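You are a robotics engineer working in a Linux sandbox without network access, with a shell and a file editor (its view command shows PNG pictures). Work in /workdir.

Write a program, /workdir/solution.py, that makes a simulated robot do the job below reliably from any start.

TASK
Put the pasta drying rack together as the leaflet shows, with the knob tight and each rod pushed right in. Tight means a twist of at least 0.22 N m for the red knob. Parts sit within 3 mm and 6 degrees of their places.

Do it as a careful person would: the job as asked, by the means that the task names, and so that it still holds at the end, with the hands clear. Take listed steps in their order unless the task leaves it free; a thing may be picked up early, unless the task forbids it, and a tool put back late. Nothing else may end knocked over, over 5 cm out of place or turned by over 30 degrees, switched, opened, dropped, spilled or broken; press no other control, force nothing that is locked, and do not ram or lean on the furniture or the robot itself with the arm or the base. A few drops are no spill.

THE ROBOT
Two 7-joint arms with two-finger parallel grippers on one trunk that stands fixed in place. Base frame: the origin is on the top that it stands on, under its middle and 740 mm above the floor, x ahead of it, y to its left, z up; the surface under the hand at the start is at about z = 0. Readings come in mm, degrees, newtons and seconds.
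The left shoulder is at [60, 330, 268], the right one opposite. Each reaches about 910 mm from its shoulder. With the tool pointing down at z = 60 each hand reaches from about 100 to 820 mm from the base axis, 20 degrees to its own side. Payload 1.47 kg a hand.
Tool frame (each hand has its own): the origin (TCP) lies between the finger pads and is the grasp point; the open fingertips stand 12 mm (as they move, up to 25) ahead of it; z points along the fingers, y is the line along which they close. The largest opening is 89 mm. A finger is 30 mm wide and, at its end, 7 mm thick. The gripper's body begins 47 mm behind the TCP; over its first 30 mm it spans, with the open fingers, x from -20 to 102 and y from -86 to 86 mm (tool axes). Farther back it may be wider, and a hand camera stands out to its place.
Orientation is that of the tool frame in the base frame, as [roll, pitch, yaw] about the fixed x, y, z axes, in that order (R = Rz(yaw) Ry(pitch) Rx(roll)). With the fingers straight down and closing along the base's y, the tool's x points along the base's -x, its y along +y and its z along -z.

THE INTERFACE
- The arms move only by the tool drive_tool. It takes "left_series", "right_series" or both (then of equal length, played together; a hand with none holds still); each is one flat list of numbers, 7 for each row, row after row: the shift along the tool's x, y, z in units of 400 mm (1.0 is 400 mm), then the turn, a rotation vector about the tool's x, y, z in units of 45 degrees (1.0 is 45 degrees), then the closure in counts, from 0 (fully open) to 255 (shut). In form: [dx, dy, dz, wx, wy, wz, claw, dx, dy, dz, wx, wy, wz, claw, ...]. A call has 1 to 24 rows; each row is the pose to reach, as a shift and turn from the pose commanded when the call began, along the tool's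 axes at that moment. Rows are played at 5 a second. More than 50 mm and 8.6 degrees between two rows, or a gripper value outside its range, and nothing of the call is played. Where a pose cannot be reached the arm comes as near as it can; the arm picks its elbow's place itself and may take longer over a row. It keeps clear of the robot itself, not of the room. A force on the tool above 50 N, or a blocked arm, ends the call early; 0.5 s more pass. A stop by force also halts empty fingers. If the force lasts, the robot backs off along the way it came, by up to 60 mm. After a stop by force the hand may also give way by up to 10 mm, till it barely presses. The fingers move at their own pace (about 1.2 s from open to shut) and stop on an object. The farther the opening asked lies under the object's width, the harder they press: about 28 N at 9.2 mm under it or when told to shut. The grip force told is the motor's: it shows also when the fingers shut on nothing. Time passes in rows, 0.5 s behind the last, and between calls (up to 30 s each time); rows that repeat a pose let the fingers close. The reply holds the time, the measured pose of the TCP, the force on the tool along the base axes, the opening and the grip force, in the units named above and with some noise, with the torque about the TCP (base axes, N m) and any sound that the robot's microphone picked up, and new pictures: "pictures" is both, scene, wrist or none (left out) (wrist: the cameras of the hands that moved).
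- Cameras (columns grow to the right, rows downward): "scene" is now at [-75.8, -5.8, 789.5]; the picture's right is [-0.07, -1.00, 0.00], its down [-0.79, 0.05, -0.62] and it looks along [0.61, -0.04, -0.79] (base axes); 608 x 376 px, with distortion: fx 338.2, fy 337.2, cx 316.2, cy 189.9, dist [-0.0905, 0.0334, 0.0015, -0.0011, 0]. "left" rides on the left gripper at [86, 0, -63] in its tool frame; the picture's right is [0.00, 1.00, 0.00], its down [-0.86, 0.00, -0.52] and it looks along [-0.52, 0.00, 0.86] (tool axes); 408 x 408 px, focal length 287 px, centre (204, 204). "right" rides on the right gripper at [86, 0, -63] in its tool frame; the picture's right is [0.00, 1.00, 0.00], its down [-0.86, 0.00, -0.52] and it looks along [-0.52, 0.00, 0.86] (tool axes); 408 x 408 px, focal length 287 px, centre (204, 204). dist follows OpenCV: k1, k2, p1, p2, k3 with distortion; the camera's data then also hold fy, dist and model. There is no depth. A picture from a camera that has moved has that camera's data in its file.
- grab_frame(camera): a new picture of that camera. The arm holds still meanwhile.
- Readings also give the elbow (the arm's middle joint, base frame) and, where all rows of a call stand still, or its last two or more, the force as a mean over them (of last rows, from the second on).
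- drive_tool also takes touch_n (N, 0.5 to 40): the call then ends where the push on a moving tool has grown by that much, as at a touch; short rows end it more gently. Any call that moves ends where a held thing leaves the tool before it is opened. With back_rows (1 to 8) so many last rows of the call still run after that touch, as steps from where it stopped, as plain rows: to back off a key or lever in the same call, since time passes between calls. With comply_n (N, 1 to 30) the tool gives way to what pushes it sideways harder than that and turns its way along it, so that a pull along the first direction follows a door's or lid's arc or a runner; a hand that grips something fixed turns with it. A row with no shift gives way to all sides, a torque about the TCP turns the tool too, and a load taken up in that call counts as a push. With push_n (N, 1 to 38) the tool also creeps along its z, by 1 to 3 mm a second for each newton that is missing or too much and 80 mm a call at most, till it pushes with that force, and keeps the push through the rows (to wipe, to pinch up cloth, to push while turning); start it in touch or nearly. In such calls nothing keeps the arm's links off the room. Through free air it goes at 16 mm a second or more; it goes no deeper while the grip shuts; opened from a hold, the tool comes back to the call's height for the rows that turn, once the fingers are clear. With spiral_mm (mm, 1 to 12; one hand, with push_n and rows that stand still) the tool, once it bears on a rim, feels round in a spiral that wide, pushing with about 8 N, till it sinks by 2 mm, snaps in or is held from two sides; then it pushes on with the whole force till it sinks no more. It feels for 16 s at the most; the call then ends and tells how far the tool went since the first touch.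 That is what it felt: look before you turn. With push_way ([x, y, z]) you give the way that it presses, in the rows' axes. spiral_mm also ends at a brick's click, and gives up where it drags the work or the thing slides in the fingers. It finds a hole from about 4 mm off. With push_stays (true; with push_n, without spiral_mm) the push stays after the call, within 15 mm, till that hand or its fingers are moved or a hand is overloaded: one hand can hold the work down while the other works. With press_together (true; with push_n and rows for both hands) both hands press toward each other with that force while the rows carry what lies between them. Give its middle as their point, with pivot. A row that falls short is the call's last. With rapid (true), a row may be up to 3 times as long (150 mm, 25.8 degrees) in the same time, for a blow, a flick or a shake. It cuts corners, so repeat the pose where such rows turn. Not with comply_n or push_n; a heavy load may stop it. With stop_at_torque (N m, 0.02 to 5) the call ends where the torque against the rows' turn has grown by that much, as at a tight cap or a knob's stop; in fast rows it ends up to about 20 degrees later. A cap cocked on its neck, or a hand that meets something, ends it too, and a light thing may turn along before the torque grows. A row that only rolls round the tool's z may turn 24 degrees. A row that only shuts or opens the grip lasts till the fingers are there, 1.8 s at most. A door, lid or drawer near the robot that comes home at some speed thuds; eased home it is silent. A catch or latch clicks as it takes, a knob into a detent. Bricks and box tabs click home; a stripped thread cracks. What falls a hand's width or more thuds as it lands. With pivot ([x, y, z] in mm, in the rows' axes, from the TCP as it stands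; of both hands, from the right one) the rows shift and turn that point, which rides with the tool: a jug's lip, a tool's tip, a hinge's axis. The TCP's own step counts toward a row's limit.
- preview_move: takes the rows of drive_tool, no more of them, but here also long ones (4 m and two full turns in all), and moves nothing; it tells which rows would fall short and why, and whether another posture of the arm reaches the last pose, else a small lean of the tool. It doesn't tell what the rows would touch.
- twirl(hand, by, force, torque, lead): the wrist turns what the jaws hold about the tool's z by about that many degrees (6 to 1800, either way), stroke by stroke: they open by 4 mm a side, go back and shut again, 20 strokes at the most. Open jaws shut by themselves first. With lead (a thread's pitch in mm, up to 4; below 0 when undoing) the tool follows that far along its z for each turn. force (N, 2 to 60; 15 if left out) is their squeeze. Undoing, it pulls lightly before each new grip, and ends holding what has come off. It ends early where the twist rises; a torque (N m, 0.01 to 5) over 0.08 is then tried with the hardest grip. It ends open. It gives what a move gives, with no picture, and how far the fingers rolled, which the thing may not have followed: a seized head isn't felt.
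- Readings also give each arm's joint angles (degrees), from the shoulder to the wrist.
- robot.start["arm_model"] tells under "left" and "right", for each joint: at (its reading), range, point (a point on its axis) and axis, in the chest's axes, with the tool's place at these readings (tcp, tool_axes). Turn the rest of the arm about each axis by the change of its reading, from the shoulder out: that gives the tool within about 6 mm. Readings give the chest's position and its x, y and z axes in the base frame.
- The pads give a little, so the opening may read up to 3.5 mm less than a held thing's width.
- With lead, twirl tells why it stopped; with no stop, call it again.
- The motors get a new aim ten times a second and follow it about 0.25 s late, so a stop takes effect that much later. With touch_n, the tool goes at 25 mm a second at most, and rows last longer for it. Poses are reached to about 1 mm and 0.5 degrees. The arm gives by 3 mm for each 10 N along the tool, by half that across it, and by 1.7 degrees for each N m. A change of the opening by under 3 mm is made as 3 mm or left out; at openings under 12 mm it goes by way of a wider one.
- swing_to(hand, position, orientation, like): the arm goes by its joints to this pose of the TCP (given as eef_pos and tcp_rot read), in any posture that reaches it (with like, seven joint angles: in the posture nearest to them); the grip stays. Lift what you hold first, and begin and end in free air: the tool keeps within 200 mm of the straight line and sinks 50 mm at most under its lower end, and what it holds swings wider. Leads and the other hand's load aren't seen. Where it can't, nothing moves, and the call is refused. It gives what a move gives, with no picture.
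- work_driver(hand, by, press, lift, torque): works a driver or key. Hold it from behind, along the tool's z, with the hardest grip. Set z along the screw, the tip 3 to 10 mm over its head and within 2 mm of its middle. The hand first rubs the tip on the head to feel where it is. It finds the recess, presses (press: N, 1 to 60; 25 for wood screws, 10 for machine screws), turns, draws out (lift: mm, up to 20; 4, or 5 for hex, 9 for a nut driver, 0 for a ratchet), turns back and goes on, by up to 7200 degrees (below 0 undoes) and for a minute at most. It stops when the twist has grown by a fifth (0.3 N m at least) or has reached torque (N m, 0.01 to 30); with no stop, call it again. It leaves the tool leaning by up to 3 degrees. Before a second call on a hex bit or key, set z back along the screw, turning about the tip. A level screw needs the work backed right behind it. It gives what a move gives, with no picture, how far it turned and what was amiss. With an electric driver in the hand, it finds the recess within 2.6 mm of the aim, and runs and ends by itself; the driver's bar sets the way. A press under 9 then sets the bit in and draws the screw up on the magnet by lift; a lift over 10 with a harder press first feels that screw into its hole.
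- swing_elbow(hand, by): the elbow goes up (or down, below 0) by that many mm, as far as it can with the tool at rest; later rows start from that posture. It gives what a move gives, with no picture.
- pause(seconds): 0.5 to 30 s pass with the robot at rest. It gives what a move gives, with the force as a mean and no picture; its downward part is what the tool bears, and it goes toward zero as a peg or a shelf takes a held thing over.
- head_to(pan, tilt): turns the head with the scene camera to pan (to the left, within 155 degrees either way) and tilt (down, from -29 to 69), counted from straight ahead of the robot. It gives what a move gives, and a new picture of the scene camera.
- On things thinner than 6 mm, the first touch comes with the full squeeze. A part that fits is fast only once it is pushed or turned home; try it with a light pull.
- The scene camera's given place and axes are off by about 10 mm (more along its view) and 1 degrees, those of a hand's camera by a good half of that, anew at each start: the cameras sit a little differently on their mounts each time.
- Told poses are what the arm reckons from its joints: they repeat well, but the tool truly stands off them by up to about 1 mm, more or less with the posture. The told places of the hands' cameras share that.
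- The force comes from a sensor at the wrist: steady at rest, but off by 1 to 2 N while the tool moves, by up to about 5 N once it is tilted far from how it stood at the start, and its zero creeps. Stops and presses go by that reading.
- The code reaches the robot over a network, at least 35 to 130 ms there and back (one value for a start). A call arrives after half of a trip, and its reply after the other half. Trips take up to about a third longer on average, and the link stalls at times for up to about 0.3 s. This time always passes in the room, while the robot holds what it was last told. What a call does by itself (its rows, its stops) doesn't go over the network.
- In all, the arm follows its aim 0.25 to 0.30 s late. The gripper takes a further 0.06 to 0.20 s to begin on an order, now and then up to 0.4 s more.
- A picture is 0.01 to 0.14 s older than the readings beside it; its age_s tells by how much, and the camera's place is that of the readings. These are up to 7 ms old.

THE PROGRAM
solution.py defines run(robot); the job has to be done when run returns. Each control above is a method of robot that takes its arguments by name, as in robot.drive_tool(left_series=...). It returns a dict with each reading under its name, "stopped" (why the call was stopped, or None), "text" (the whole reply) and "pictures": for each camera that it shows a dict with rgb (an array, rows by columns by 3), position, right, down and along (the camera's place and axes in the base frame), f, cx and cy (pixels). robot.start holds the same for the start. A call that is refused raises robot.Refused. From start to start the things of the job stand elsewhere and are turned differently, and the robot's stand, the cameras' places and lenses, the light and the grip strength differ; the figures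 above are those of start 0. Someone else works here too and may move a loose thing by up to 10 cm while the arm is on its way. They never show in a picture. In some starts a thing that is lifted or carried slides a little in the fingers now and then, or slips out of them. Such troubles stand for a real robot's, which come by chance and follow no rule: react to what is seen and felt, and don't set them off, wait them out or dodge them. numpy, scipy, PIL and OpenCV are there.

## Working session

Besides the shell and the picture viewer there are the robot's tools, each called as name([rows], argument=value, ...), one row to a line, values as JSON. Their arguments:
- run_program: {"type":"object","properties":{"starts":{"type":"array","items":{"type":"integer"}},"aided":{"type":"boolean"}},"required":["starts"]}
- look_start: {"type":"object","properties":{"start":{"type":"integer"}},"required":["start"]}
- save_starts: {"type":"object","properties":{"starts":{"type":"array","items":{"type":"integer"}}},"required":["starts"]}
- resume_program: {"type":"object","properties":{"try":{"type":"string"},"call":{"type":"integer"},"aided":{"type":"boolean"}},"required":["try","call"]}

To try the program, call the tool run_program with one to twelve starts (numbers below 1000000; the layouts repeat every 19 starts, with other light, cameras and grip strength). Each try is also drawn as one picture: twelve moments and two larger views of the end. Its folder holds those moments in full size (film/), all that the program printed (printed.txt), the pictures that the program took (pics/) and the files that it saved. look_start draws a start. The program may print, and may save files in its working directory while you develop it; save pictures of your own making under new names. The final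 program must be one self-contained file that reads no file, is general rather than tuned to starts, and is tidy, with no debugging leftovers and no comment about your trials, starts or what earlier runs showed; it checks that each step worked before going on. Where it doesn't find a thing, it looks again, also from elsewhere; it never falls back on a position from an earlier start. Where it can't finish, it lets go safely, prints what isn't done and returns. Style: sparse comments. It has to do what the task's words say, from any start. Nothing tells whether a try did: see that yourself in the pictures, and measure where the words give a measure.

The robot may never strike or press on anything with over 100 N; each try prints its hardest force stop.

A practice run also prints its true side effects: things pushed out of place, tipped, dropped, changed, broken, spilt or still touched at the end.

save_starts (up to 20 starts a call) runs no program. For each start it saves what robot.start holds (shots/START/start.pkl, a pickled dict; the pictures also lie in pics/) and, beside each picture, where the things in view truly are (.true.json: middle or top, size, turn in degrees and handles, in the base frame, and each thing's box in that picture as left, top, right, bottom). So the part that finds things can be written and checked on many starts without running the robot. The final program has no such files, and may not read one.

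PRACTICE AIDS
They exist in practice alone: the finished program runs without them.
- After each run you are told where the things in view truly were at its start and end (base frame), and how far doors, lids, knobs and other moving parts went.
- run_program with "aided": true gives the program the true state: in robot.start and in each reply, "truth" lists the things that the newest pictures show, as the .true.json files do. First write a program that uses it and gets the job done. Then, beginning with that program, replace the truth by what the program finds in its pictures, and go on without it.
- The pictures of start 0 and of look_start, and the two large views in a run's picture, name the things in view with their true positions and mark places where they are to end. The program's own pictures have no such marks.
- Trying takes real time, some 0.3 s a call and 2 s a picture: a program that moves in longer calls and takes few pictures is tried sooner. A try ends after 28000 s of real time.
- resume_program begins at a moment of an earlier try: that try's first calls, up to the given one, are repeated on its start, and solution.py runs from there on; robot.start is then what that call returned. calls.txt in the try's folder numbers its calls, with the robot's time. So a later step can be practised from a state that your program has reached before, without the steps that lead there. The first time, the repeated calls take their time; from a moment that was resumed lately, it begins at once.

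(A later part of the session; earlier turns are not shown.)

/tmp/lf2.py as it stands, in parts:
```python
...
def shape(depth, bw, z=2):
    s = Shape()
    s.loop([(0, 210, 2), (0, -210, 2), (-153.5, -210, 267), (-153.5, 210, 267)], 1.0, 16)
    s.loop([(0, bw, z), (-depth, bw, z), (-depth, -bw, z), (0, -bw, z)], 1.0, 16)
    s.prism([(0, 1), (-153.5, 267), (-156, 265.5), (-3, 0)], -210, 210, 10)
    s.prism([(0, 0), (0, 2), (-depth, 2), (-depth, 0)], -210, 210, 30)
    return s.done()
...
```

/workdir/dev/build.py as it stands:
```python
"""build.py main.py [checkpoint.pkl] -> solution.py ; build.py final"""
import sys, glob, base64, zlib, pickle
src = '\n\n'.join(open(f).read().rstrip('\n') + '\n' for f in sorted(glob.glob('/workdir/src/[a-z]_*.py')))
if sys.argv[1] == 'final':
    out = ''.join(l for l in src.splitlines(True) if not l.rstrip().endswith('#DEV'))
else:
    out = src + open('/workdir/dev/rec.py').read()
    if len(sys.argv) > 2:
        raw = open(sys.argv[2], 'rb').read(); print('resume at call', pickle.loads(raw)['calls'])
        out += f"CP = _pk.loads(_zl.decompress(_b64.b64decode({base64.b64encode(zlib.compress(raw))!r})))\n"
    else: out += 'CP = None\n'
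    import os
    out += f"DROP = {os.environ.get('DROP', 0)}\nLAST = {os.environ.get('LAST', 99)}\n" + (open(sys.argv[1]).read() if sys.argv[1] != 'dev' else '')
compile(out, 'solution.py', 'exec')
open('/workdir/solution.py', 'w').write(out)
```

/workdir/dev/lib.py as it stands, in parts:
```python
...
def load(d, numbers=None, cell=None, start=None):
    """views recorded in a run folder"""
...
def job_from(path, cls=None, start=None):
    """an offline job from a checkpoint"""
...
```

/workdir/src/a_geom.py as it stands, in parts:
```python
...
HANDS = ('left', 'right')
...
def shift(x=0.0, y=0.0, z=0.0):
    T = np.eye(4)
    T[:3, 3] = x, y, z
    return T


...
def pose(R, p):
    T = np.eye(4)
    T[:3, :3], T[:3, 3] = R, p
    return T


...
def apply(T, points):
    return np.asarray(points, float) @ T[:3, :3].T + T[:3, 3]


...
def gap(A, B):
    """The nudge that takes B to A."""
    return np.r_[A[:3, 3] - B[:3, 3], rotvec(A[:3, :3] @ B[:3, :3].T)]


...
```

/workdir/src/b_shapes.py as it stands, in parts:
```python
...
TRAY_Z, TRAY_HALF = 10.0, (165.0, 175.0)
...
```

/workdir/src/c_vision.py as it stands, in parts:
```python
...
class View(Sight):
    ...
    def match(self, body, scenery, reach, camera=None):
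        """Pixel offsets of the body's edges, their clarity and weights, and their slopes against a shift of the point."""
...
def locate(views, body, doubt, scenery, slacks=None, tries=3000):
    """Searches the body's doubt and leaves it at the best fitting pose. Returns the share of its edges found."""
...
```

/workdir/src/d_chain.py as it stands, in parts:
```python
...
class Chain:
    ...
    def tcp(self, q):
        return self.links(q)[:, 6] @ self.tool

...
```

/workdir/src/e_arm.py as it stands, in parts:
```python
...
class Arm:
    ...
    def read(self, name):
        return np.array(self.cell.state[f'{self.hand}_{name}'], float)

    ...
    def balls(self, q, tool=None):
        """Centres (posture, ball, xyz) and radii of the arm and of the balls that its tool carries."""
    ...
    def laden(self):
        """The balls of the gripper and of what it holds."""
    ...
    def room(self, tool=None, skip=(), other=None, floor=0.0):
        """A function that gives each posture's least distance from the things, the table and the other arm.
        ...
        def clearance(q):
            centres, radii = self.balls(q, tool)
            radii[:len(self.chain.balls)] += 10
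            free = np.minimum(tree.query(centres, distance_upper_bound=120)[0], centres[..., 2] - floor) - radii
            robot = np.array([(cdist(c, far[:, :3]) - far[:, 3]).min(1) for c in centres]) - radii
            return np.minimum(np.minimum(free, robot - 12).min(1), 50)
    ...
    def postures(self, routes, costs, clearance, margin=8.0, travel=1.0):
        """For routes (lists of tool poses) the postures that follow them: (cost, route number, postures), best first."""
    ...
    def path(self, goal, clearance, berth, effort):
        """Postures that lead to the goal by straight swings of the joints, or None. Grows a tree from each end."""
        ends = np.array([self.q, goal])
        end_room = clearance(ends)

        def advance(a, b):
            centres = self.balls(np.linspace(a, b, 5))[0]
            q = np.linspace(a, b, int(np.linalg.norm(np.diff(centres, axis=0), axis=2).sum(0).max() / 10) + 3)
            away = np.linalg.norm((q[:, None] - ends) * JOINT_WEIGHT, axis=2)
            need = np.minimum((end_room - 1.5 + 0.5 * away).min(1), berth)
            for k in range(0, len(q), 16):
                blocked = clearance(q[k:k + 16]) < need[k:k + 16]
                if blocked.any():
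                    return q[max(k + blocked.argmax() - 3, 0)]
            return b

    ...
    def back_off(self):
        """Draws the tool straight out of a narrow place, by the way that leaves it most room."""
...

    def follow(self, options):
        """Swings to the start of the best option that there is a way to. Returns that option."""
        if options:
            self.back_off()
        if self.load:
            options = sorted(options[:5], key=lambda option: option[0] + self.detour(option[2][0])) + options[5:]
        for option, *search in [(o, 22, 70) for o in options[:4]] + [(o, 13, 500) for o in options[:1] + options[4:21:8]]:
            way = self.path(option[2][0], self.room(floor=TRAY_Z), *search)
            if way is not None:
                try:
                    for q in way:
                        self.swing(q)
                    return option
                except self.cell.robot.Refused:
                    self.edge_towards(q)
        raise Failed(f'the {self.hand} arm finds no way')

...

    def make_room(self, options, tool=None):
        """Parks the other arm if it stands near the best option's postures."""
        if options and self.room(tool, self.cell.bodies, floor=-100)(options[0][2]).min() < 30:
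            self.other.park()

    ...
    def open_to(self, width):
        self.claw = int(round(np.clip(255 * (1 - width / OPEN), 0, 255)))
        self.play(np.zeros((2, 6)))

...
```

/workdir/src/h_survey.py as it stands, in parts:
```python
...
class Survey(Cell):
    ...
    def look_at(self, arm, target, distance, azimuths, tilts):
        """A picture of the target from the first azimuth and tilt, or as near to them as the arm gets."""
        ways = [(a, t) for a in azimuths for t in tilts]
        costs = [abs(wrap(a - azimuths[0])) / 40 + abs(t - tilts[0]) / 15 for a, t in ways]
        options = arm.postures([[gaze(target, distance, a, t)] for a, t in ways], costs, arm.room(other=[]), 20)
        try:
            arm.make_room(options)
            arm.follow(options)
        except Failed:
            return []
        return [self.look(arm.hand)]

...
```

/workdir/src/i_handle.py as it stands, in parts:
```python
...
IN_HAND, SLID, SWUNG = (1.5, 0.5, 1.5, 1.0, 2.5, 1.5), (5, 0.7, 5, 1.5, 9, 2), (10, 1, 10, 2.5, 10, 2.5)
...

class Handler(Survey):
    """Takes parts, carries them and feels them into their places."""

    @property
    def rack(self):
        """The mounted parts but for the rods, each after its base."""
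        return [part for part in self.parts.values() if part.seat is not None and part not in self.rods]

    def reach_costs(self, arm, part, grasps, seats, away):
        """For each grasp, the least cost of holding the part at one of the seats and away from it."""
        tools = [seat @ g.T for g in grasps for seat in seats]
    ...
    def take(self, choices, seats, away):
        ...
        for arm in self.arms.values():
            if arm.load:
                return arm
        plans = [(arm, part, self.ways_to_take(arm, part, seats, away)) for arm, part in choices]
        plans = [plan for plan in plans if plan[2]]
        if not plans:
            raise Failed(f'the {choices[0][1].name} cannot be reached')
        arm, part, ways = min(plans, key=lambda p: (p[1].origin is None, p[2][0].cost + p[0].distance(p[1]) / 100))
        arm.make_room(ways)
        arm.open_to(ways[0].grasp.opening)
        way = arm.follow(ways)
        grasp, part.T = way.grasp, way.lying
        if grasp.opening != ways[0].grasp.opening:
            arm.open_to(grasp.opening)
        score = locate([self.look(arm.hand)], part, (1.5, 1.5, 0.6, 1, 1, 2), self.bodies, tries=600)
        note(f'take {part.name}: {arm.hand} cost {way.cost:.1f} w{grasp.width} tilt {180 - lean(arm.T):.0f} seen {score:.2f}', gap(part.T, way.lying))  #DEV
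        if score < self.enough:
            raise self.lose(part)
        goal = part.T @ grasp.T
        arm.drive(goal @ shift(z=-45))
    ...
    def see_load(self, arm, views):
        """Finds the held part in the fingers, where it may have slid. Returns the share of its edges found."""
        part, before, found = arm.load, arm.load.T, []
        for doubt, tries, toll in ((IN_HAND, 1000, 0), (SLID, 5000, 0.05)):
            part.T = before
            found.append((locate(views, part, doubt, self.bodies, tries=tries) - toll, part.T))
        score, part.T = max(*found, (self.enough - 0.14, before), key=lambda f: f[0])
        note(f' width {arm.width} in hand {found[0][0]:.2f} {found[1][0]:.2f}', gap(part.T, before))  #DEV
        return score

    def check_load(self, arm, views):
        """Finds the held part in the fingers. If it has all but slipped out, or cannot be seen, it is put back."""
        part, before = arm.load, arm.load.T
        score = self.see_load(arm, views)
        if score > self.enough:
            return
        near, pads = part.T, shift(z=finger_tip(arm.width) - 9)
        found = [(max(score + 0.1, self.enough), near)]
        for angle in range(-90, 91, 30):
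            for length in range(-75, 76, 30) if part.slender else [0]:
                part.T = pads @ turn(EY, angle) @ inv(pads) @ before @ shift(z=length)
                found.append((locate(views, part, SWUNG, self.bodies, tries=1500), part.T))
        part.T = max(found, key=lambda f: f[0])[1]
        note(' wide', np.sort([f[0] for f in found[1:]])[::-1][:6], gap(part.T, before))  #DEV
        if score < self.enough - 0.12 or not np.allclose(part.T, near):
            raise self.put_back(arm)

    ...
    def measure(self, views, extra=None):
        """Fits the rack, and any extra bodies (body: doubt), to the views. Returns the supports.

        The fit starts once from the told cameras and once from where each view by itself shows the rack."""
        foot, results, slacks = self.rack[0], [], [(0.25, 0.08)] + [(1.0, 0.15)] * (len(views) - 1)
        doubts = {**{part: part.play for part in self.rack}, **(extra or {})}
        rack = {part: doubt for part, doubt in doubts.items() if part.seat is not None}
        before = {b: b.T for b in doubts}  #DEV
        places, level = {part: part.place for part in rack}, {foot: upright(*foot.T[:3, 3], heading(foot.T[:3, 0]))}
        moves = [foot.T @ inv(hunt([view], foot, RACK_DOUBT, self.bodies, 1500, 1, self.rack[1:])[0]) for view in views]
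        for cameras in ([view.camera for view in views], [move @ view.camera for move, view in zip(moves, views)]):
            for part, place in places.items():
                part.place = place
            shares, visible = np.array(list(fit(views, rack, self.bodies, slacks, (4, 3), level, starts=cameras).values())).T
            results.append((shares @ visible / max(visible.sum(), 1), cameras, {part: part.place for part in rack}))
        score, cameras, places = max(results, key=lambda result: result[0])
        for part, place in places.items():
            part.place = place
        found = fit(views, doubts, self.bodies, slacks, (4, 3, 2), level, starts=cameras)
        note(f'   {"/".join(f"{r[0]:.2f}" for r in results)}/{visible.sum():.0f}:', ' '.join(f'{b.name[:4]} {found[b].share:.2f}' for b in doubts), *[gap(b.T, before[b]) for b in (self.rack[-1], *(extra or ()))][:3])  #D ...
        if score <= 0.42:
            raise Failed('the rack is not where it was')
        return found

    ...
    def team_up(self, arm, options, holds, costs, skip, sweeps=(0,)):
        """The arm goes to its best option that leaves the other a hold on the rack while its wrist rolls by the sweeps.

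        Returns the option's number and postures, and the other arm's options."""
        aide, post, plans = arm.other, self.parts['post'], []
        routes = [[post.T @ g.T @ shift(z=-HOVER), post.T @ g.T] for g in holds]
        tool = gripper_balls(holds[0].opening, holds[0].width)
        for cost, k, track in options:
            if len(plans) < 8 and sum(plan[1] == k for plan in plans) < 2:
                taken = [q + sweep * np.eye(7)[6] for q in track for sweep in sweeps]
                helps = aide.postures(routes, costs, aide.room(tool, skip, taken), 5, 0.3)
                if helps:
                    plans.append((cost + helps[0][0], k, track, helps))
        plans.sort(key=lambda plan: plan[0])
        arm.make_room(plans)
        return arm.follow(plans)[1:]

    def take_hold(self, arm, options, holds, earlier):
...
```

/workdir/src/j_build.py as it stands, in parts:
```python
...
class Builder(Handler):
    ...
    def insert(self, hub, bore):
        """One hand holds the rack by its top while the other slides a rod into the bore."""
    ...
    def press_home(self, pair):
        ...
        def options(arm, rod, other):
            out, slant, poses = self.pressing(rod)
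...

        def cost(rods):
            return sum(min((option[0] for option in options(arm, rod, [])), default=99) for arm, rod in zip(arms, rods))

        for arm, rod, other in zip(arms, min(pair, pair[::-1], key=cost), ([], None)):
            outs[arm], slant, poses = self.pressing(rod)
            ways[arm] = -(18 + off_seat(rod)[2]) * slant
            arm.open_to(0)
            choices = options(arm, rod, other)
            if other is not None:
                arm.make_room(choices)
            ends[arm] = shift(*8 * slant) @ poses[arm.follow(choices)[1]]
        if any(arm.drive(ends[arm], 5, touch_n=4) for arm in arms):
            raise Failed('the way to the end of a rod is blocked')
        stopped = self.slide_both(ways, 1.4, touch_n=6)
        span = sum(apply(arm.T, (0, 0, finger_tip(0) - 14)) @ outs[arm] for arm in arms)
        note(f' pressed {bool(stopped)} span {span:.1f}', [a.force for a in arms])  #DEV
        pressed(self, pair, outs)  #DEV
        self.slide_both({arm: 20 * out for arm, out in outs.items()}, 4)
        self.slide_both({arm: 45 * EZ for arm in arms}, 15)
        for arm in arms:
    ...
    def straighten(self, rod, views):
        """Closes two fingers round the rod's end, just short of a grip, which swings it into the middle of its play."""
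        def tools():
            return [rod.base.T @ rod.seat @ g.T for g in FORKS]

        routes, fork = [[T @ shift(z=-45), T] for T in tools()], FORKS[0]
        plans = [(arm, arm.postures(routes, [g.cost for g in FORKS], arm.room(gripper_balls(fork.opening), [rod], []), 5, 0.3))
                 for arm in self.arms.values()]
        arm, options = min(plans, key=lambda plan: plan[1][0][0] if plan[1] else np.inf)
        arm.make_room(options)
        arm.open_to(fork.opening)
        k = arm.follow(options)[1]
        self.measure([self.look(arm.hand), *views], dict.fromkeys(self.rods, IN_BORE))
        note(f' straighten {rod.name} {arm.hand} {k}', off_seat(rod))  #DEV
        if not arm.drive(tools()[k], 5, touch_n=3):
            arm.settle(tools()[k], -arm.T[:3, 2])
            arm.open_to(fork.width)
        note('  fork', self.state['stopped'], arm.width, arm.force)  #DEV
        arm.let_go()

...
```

```bash
cd /workdir/dev; grep -n "swings" -B3 -A6 rec.py | head -60; cat > t_clear.py <<'EOF'
"""t_clear.py run cp view a b: modelled clearance along the logged moves"""
from lib import *
import re
run, cp, n, a, b = sys.argv[1], sys.argv[2], *map(int, sys.argv[3:6])
d = f'/workdir/runs/{run}'; job = job_from(f'{d}/cp_{cp}.pkl'); rec = pickle.load(open(f'{d}/v{n:03d}.pkl', 'rb')); job.state.update(rec['state'])
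for name, T, hand in rec['bodies']:
    p = job.parts.get(name)
    if p is not None: p.hand = hand; p.T = T
prev = None
for m in re.finditer(r'^(\d+) (\w+) (\{.*?\}) v(\d+)\n(.*?)(?=^\d+ \w+ \{|\Z)', open(d + '/log.txt').read(), re.S | re.M):
    f = dict(re.findall(r'^([\w ,]+): (.*)$', m[5], re.M))
    if not (a - 1 <= int(m[1]) <= b) or 't' not in f: continue
    qs = {h: np.array(eval(f[h + '_joint angles'])) for h in HANDS}
    for h in HANDS:
        if prev and np.abs(qs[h] - prev[h]).max() > 0.5:
            arm = job.arms[h]; q = np.linspace(prev[h], qs[h], 40); c = arm.room(other=[], floor=TRAY_Z)(q)
            others = [x for x in job.bodies if x.seat is None]; cr = arm.room(skip=others, other=[], floor=-100)(q)
            print(m[1], m[2][:6], h, f'dt {float(f["t"]) - t:.1f} dq {np.abs(qs[h] - prev[h]).max():.0f}', qs[h], f'clear {c.min():.0f} rack {cr.min():.0f} at {cr.argmin() / 39:.2f}', f[h + '_contact_force'])
    for h in HANDS:
        for k in ('_joint angles', '_eef_pos', '_tcp_rot', '_width'): job.state[h + k] = eval(f[h + k])
    prev, t = qs, float(f['t'])
EOF
OMP_NUM_THREADS=1 python3 t_clear.py 048_start68 18 191 613 625 | cut -c1-200
```

```text
23-        raise
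24-    for line in r['text'].splitlines():
25-        if 'sound' in line or 'heard' in line or (line.startswith('stopped') and 'as much as was asked' not in line): note('   !', name, line[:200])
26:    if name == 'swing_to': _pk.dump(dict(args=k, before=_last[0]), open('swings.pkl', 'ab'))
27-    _last[0] = {a: x for a, x in self.state.items() if a not in ('pictures', 'text', 'truth', 'arm_model')}
28-    open('log.txt', 'a').write(f"{_calls[0]} {name} {({a: b for a, b in k.items() if 'series' not in a})} v{_count[0]}\n{r['text']}\n")
29-    return r
30-Cell.call = _rec_call
31-_PROPS = {'leaflet': leaflet_shape, 'tray': tray_shape, 'rails': lambda: props_shape((-42, 42), 4.5, 145, 29),
32-          'cradle': lambda: props_shape((50, 133), 6, 21, 38), 'pedestal': lambda: props_shape((0,), 6, 6, 18)}
614 drive_ left dt 9.5 dq 6 [ -8.7 -16.3   7.3 155.3   3.4  42.7  75.4] clear 18 rack 34 at 1.00 [0.4, 0.1, -1.2]
615 drive_ left dt 1.2 dq 7 [ -6.5 -14.1   7.5 151.6   3.   45.9  68. ] clear 20 rack 22 at 1.00 [0.6, 0.4, -1.6]
616 swing_ left dt 5.9 dq 211 [  41.3  -24.6   -6.3  130.5   -4.2   72.2 -142.8] clear -14 rack -14 at 0.23 [0.5, 0.0, -1.4]
617 drive_ left dt 1.0 dq 5 [  40.6  -21.1   -5.4  126.5   -3.5   74.1 -137.7] clear -1 rack -1 at 0.38 [0.4, 0.2, -1.4]
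618 drive_ left dt 0.9 dq 5 [  40.1  -17.1   -4.9  122.    -2.5   76.4 -132.9] clear -1 rack -1 at 0.36 [0.5, 0.1, -1.3]
619 drive_ left dt 0.9 dq 5 [  39.6  -14.    -4.2  118.6   -1.9   77.6 -127.7] clear -2 rack -2 at 0.54 [0.4, 0.2, -1.1]
620 drive_ left dt 0.9 dq 5 [  39.2   -9.9   -3.8  113.9   -0.6   80.2 -122.6] clear -2 rack -2 at 0.03 [0.5, 0.6, -0.5]
621 swing_ left dt 4.2 dq 108 [ 35.8 -30.4  19.1 125.8 -48.4  53.8 -14.6] clear -1 rack -1 at 0.00 [0.6, 0.4, -1.1]
622 swing_ left dt 1.4 dq 22 [ 51.2  -7.9  18.9 120.7 -55.4  55.9 -18.6] clear 30 rack 30 at 1.00 [0.6, 0.4, -1.1]
623 swing_ left dt 1.9 dq 49 [ 41.8  -0.6  13.9 132.3 -86.1  46.5  30.6] clear 30 rack 30 at 0.00 [0.5, 0.4, -1.0]
625 swing_ right dt 6.8 dq 174 [  18.    19.6    5.4   78.2   40.9   88.9 -100. ] clear 47 rack 47 at 0.00 [0.6, 0.3, -1.9]
```

```bash
cd /workdir/dev; grep "^61[3-6] \|^62[1-3] " ../runs/048_start68/log.txt | grep swing | sed 's/\([0-9]\.[0-9]\)[0-9]*/\1/g' | cut -c1-260; grep -A14 "^616 swing" ../runs/048_start68/log.txt | cut -c1-200 | tail -14; sed -n 12,25p rec.py; grep -n "swing_to" ../runs/048_start68/calls.txt | sed -n '/^6[12][0-9]/p' | cut -c1-250 | sed 's/\([0-9]\.[0-9]\)[0-9]*/\1/g'
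```

```text
616 swing_to {'hand': 'left', 'position': [362.8, 133.5, 291.7], 'orientation': [179.8, 2.4, -179.6], 'like': [39.8, -24.6, -4.9, 130.6, -3.8, 72.1, -143.2]} v192
621 swing_to {'hand': 'left', 'position': [397.4, 26.1, 475.8], 'orientation': [-119.6, 0.4, -89.5], 'like': [37.1, -30.1, 18.2, 125.7, -49.0, 54.3, -14.4]} v192
622 swing_to {'hand': 'left', 'position': [356.2, -101.8, 343.9], 'orientation': [-130.8, 17.5, -109.6], 'like': [52.0, -8.1, 17.9, 120.8, -55.3, 55.7, -18.9]} v192
623 swing_to {'hand': 'left', 'position': [456.9, -27.3, 235.8], 'orientation': [-119.6, 0.4, -89.5], 'like': [37.6, -0.7, 17.9, 132.3, -85.9, 46.2, 30.3]} v192
t: 1388.5
left_eef_pos: [362.9, 133.4, 291.6]
left_tcp_rot: [-180.0, 2.3, -179.5]
left_contact_force: [0.5, 0.0, -1.4]
left_ft_torque: [0.01, 0.08, 0.01]
left_width: 9.6
left_finger_force: 23.7
left_joint angles: [41.3, -24.6, -6.3, 130.5, -4.2, 72.2, -142.8]
left_elbow: [8.0, 384.0, 556.2]
right_eef_pos: [505.1, 98.0, 307.8]
right_tcp_rot: [180.0, 44.8, -45.3]
right_contact_force: [0.7, 0.1, -1.9]
right_ft_torque: [0.17, 0.26, 0.08]
right_width: 48.4
                  bodies=[(b.name, b.T, b.hand) for b in self.bodies]), open(f'v{v.number:03d}.pkl', 'wb'))
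    return v
Cell.view = _rec_view
_call = Cell.call
def _rec_call(self, name, **k):
    _calls[0] += 1
    try: r = _call(self, name, **k)
    except self.robot.Refused as e:
        _calls[0] -= 1; _count.append(0)
        note('REFUSED', name, str(e)[:200])
        _pk.dump(dict(name=name, args=k, state={a: x for a, x in self.state.items() if a not in ('pictures', 'text', 'truth')}), open(f'ref_{len(_count) - 1:02d}.pkl', 'wb'))
        raise
    for line in r['text'].splitlines():
        if 'sound' in line or 'heard' in line or (line.startswith('stopped') and 'as much as was asked' not in line): note('   !', name, line[:200])
616:616 1388.5 s swing_to
621:621 1396.4 s swing_to
622:622 1397.8 s swing_to
623:623 1399.7 s swing_to
625:625 1408.2 s swing_to
629:629 1430.0 s swing_to
```

```bash
cd /workdir/dev; cat > /tmp/d.py <<'EOF'
import sys; sys.path.insert(0, '/workdir/dev')
from lib import *
d = '/workdir/runs/048_start68'; job = job_from(f'{d}/cp_18.pkl'); rec = pickle.load(open(f'{d}/v191.pkl', 'rb')); job.state.update(rec['state'])
for name, T, hand in rec['bodies']:
    p = job.parts.get(name)
    if p is not None: p.hand = hand; p.T = T
arm = job.arms['left']; print(arm.load.name, arm.load.T[:3, 3], arm.load.T[:3, 2], 'rack', job.rack[0].T[:3, 3], len(job.bodies))
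for k in (1, 2):
    r = pickle.load(open(f'{d}/ref_{k:02d}.pkl', 'rb')); print('refused', np.array(r['args']['like']), np.array(r['args']['position']), 'from', r['state']['left_joint angles'])
a, b = np.array([-6.5, -14.1, 7.5, 151.6, 3., 45.9, 68.]), np.array([39.8, -24.6, -4.9, 130.6, -3.8, 72.1, -143.2])
for s in np.linspace(0, 1, 11):
    q = a + s * (b - a); c, r = arm.balls(q, arm.laden()); best = []
    for body in job.bodies:
        if not body.hand:
            dd = cKDTree(apply(body.T, body.shape.skin)).query(c[0])[0] - r; best.append((round(dd.min(), 1), body.name, dd.argmin() - len(arm.chain.balls), c[0][dd.argmin()]))
    print(f'{s:.1f}', arm.chain.tcp(q)[0][:3, 3], min(best, key=lambda x: x[0]), arm.room(floor=TRAY_Z)(q[None]))
EOF
OMP_NUM_THREADS=1 python3 /tmp/d.py | cut -c1-200
```

```text
rod 8 [-15.87  -0.2   15.82] [ 1.   -0.   -0.01] rack [469.59 133.97   0.44] 22
refused [ -7.61  21.71  48.94  88.65   3.    99.62 -47.52] [402.28  37.64 281.65] from [-10.8, -18.7, 7.1, 159.4, 4.4, 39.3, 81.8]
refused [ 28.44  40.73   8.41  57.35  11.52 106.69 -53.02] [478.31 -27.31 241.65] from [41.3, -24.6, -6.3, 130.5, -4.2, 72.2, -142.8]
0.0 [389.17 324.01 113.37] (np.float64(22.4), 'rod 7', np.int64(17), array([408.81, 319.63, 220.4 ])) [22.41]
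0.1 [395.72 304.03 129.84] (np.float64(16.2), 'rod 7', np.int64(17), array([411.02, 293.82, 237.17])) [16.23]
0.2 [400.15 283.57 146.78] (np.float64(-5.9), 'rod 7', np.int64(38), array([484.31, 311.4 , 217.6 ])) [-5.9]
0.3 [402.43 262.89 164.14] (np.float64(-8.0), 'rod 7', np.int64(38), array([490.2 , 253.39, 235.39])) [-7.95]
0.4 [402.56 242.27 181.85] (np.float64(-1.5), 'rod 7', np.int64(38), array([477.89, 197.2 , 253.72])) [-1.52]
0.5 [400.58 221.95 199.86] (np.float64(-13.1), 'knob', np.int64(38), array([449.68, 149.69, 272.24])) [-13.07]
0.6 [396.57 202.21 218.08] (np.float64(15.3), 'rod 2', np.int64(22), array([405.47, 199.98, 197.66])) [15.35]
0.7 [390.64 183.29 236.45] (np.float64(-0.3), 'rod 6', np.int64(107), array([382.61, 133.11, 220.25])) [-0.28]
0.8 [382.92 165.4  254.91] (np.float64(1.2), 'rod 6', np.int64(105), array([354.66, 130.98, 233.44])) [1.18]
0.9 [373.59 148.75 273.37] (np.float64(17.9), 'rod 6', np.int64(24), array([367.83, 136.76, 252.65])) [17.93]
1.0 [362.82 133.52 291.76] (np.float64(-0.2), 'knob', np.int64(44), array([454.18, 134.24, 282.7 ])) [-0.17]
```

```bash
cd /workdir/dev; cat > audit.py <<'EOF'
"""audit.py glob: swings whose modelled clearance dips"""
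from lib import *
import re
for d in sorted(g for a in sys.argv[1:] for g in glob.glob('/workdir/runs/' + a)):
    job = job_from(f'{d}/cp_01.pkl'); prev = None; loaded = None; N = len(glob.glob(d + '/v*.pkl')); count = 0; first = pickle.load(open(f'{d}/cp_01.pkl', 'rb'))['calls']
    fixed = [b for b in job.bodies if b not in job.parts.values()]
    for m in re.finditer(r'^(\d+) (\w+) (\{.*?\}) v(\d+)\n(.*?)(?=^\d+ \w+ \{|\Z)', open(d + '/log.txt').read(), re.S | re.M):
        f = dict(re.findall(r'^([\w ,]+): (.*)$', m[5], re.M))
        if 't' not in f: continue
        qs = {h: np.array(eval(f[h + '_joint angles'])) for h in HANDS}
        if m[2] == 'swing_to' and int(m[1]) > first:
            h = eval(m[3])['hand']; arm = job.arms[h]; n = int(m[4]) - 1
            holding = float(f[h + '_finger_force']) > 10 and float(f[h + '_width']) > 3
            for n in (n, min(n + 1, N - 1)):
                bodies = pickle.load(open(f'{d}/v{n:03d}.pkl', 'rb'))['bodies']
                if any(hand == h for _, _, hand in bodies) == holding: break
            job.bodies = list(fixed)
            for name, T, hand in bodies:
                if name in job.parts: p = job.parts[name]; p.hand = hand; p.base = None; p.T = T; job.bodies.append(p)
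            c = arm.room(floor=TRAY_Z)(np.linspace(prev[h], qs[h], 24)); count += 1
            if c.min() < 6 and (c.min() < min(c[0], c[-1]) - 4 or c.min() < -3): print(d[-11:], m[1], h, 'v', m[4], 'held' if holding else '', f'{c[0]:.0f} {c.min():.0f} {c[-1]:.0f}', flush=True)
        for h in HANDS:
            for k in ('_joint angles', '_eef_pos', '_tcp_rot', '_width'): job.state[h + k] = eval(f[h + k])
        prev = qs
    print(d[-11:], 'swings', count, flush=True)
EOF
(OMP_NUM_THREADS=1 python3 audit.py '048_*' > /tmp/a.txt 2>&1 & OMP_NUM_THREADS=1 python3 audit.py '047_*' > /tmp/b.txt 2>&1; wait); cat /tmp/a.txt /tmp/b.txt | cut -c1-150
```

```text
048_start68 616 left v 192 held 22 -12 0
048_start68 swings 151
048_start76 swings 124
048_start77 swings 153
048_start78 swings 144
048_start79 swings 139
048_start80 swings 148
048_start81 swings 137
048_start82 swings 137
048_start83 swings 131
048_start84 swings 147
048_start85 swings 148
047_start66 swings 130
047_start67 swings 149
047_start68 swings 99
047_start69 swings 154
047_start71 swings 128
047_start72 swings 136
047_start73 swings 155
047_start74 swings 142
047_start75 swings 134
047_start89 swings 140
```

```bash
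cd /workdir; grep -n "make_room" src/*.py; python3 - <<'EOF'
def sub(p, *pairs):
    s=open(p).read()
    for a,b in pairs:
        assert s.count(a)==1,(p,a,s.count(a))
        s=s.replace(a,b)
    open(p,'w').write(s)
sub('src/e_arm.py',
('''        end_room = clearance(ends)

''','''        end_room = clearance(ends)
        if end_room[1] < -2:
            return None

'''),
('''    def follow(self, options):
        """Swings to the start of the best option that there is a way to. Returns that option."""
        if options:
            self.back_off()
        if self.load:
''','''    def follow(self, options, alone=False):
        """Swings to the start of the best option that there is a way to, and returns it. Alone, it may send the other arm away."""
        if options:
            if alone:
                self.make_room(options[0][2])
            self.back_off()
        if self.load:
'''),
('''            way = self.path(option[2][0], self.room(floor=TRAY_Z), *search)
''','''            if alone:
                self.make_room(option[2])
            way = self.path(option[2][0], self.room(floor=TRAY_Z), *search)
'''),
('''    def make_room(self, options, tool=None):
        """Parks the other arm if it stands near the best option's postures."""
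        if options and self.room(tool, self.cell.bodies, floor=-100)(options[0][2]).min() < 30:
''','''    def make_room(self, track):
        """Parks the other arm if it stands near these postures."""
        if self.room(skip=self.cell.bodies, floor=-100)(track).min() < 30:
'''))
sub('src/h_survey.py',
('''            arm.make_room(options)
            arm.follow(options)
''','''            arm.follow(options, alone=True)
'''))
sub('src/i_handle.py',
('''        arm.make_room(ways)
        arm.open_to(ways[0].grasp.opening)
        way = arm.follow(ways)
''','''        arm.open_to(ways[0].grasp.opening)
        way = arm.follow(ways, alone=True)
'''),
('''        arm.make_room(options)
        return arm.follow(options)[1:]
''','''        return arm.follow(options, alone=True)[1:]
'''),
('''        plans.sort(key=lambda plan: plan[0])
        arm.make_room(plans)
        return arm.follow(plans)[1:]
''','''        return arm.follow(sorted(plans, key=lambda plan: plan[0]), alone=True)[1:]
'''))
sub('src/j_build.py',
('''            choices = options(arm, rod, other)
            if other is not None:
                arm.make_room(choices)
            ends[arm] = shift(*8 * slant) @ poses[arm.follow(choices)[1]]
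''','''            ends[arm] = shift(*8 * slant) @ poses[arm.follow(options(arm, rod, other), alone=other is not None)[1]]
'''),
('''        arm.make_room(options)
        arm.open_to(fork.opening)
        k = arm.follow(options)[1]
''','''        arm.open_to(fork.opening)
        k = arm.follow(options, alone=True)[1]
'''))
EOF
grep -n "make_room" src/*.py dev/*.py | cut -c1-120; grep -n "def room" -A12 src/e_arm.py | head -14
```

```text
src/e_arm.py:254:    def make_room(self, options, tool=None):
src/h_survey.py:40:            arm.make_room(options)
src/i_handle.py:52:        arm.make_room(ways)
src/i_handle.py:132:        arm.make_room(options)
src/i_handle.py:260:        arm.make_room(plans)
src/j_build.py:282:                arm.make_room(choices)
src/j_build.py:306:        arm.make_room(options)
src/e_arm.py:233:                self.make_room(options[0][2])
src/e_arm.py:239:                self.make_room(option[2])
src/e_arm.py:260:    def make_room(self, track):
dev/replay.py:14:Arm.make_room = lambda *a: None
77:    def room(self, tool=None, skip=(), other=None, floor=0.0):
78-        """A function that gives each posture's least distance from the things, the table and the other arm.
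79-
80-        The other arm counts in the postures `other`; by default, as it stands."""
81-        tools, tool = self.cell.tools, self.laden() if tool is None else tool
82-        things = [b for b in self.cell.bodies if b.hand != self.hand and b not in skip and not (b.hand and other is not None)]
83-        tree = cKDTree(np.concatenate([apply(b.at(tools), b.shape.skin) for b in things] + [FIXTURES]))
84-        far = np.array([[0, 0, 1e4, 0]])
85-        for q in [self.other.q] if other is None else other:
86-            centres, radii = self.other.balls(q, None if self.other.load in skip else self.other.laden())
87-            far = np.r_[far, np.c_[centres[0], radii]]
88-
89-        def clearance(q):
```

```bash
cd /workdir; python3 - <<'EOF'
def sub(p, *pairs):
    s=open(p).read()
    for a,b in pairs:
        assert s.count(a)==1,(p,a,s.count(a))
        s=s.replace(a,b)
    open(p,'w').write(s)
sub('src/i_handle.py',
('''

class Handler(Survey):''','''

def trust_first(views):
    """Slacks that let the other views stand off the first, since each arm is a little off its told pose."""
    return [(0.25, 0.08)] + [(1.0, 0.15)] * (len(views) - 1)


class Handler(Survey):'''),
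("locate(views, part, doubt, self.bodies, tries=tries) - toll","locate(views, part, doubt, self.bodies, trust_first(views), tries) - toll"),
("locate(views, part, SWUNG, self.bodies, tries=1500)","locate(views, part, SWUNG, self.bodies, trust_first(views), 1500)"),
("foot, results, slacks = self.rack[0], [], [(0.25, 0.08)] + [(1.0, 0.15)] * (len(views) - 1)","foot, results, slacks = self.rack[0], [], trust_first(views)"))
EOF
cd dev; cat > t_load.py <<'EOF'
"""see_load on recorded pairs, with the present source"""
from lib import *
import lib, re
for run in sys.argv[1:]:
    d = f'/workdir/runs/{run}'; job = job_from(f'{d}/cp_01.pkl'); fixed = [b for b in job.bodies if b not in job.parts.values()]; lines = open(d + '/notes.txt').read().splitlines(); out = []
    for l, before in zip(lines[1:], lines):
        m = re.match(r'\[\d+ v(\d+)\]  width [\d.]+ in hand ([\d.]+) ([\d.]+) \[(.*)\]', l)
        if not m or 'watch' not in before: continue
        n = int(m[1]); cell, vs = load(d, [n - 2, n - 1]); job.state.update(vs[1].rec['state']); job.bodies = list(fixed)
        for name, T, hand in vs[0].rec['bodies']:
            if name in job.parts: p = job.parts[name]; p.hand = hand; p.base = None; p.T = T; job.bodies.append(p)
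        arm = job.arms[vs[0].hand]; T0 = arm.load.T; lib.note = lambda *a: None
        s = job.see_load(arm, vs); g = gap(arm.load.T, T0) - np.array(m[4].split(), float)
        out.append(f'{arm.load.name[:3]} {max(float(m[2]), float(m[3])):.2f}>{s:.2f} d{np.linalg.norm(g[:3]):.1f}')
    print(run[-2:], ' | '.join(out), flush=True)
EOF
(OMP_NUM_THREADS=1 python3 t_load.py 048_start82 048_start76 048_start78 > /tmp/a.txt 2>&1 & OMP_NUM_THREADS=1 python3 t_load.py 043_start58 048_start79 047_start73 > /tmp/b.txt 2>&1; wait); cat /tmp/a.txt /tmp/b.txt
```

```text
82 arc 0.76>0.77 d0.2 | pos 0.65>0.65 d0.2 | pal 0.80>0.81 d1.0 | col 0.69>0.70 d0.5 | dar 0.75>0.79 d1.2 | was 0.74>0.76 d2.1 | kno 0.51>0.57 d0.5 | rod 0.74>0.71 d0.4 | rod 0.75>0.76 d0.5 | rod 0.62>0.65 d0.4 | rod 0.66>0.64 d0.2 | rod 0.67>0.69 d1.3 | rod 0.63>0.67 d1.4 | rod 0.67>0.66 d0.2 | rod 0.65>0.71 d0.3
76 arc 0.73>0.74 d0.2 | pos 0.65>0.65 d0.4 | pal 0.69>0.69 d0.2 | col 0.69>0.69 d0.7 | dar 0.78>0.78 d0.2 | was 0.67>0.68 d0.4 | kno 0.52>0.56 d0.6 | rod 0.62>0.62 d0.5 | rod 0.68>0.68 d0.2 | rod 0.56>0.59 d0.5 | rod 0.64>0.65 d0.3 | rod 0.65>0.65 d0.0 | rod 0.62>0.64 d0.7 | rod 0.63>0.67 d1.0 | rod 0.66>0.67 d0.3
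78 arc 0.71>0.72 d0.2 | pos 0.65>0.65 d0.2 | pal 0.75>0.75 d0.3 | col 0.70>0.71 d1.0 | dar 0.75>0.75 d0.2 | was 0.61>0.61 d0.4 | kno 0.57>0.61 d0.8 | rod 0.77>0.78 d0.2 | rod 0.77>0.77 d0.1 | rod 0.61>0.60 d0.8 | rod 0.78>0.79 d0.3 | rod 0.65>0.65 d0.6 | rod 0.71>0.72 d0.6 | rod 0.74>0.75 d0.2 | rod 0.68>0.68 d0.1
58 arc 0.57>0.69 d1.0 | pos 0.71>0.71 d0.1 | pal 0.83>0.83 d0.8 | col 0.68>0.72 d1.0 | dar 0.83>0.83 d0.4 | was 0.67>0.75 d0.4 | kno 0.55>0.58 d0.9 | rod 0.79>0.80 d0.5 | rod 0.84>0.84 d1.0 | rod 0.74>0.75 d1.0 | rod 0.71>0.73 d0.5 | rod 0.75>0.74 d0.2 | rod 0.80>0.85 d2.1 | rod 0.76>0.81 d0.4 | rod 0.75>0.83 d1.5
79 arc 0.77>0.77 d0.1 | pos 0.69>0.70 d1.7 | pal 0.68>0.68 d0.0 | col 0.70>0.73 d0.6 | dar 0.80>0.80 d0.2 | was 0.73>0.73 d0.1 | kno 0.60>0.63 d0.8 | rod 0.69>0.70 d0.8 | rod 0.62>0.64 d0.3 | rod 0.72>0.72 d0.3 | rod 0.79>0.79 d1.0 | rod 0.76>0.75 d0.3 | rod 0.67>0.68 d0.5 | rod 0.71>0.71 d0.2 | rod 0.76>0.77 d0.2
73 arc 0.75>0.77 d0.3 | pos 0.66>0.66 d0.3 | pal 0.80>0.80 d0.3 | col 0.67>0.69 d0.6 | dar 0.73>0.73 d0.2 | was 0.70>0.70 d0.2 | kno 0.59>0.60 d0.3 | rod 0.54>0.52 d0.2 | rod 0.66>0.69 d0.5 | rod 0.69>0.71 d0.7 | rod 0.71>0.70 d0.5 | rod 0.69>0.69 d0.3 | rod 0.64>0.68 d1.0 | rod 0.65>0.69 d1.0 | rod 0.69>0.70 d0.6
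```

```bash
cd /workdir/dev; (OMP_NUM_THREADS=1 python3 dry.py 13 4 > /tmp/a.txt 2>&1 & OMP_NUM_THREADS=1 python3 dry.py 11 8 > /tmp/b.txt 2>&1; wait); cat /tmp/a.txt /tmp/b.txt | cut -c1-200; cd ..; mkdir -p bak/ctx13b && cp src/*.py bak/ctx13b/; python3 dev/build.py dev
```

```text
13 left 0 calls 409 swing 8872 cpu 146 rss 142 site [503.65  -9.64] 90
4 left 0 calls 407 swing 7388 cpu 130 rss 143 site [478.79 -38.97] 132
11 left 0 calls 393 swing 8141 cpu 175 rss 141 site [477.36 135.33] 45
8 left 0 calls 411 swing 7206 cpu 146 rss 150 site [523.95 -79.11] 135
```

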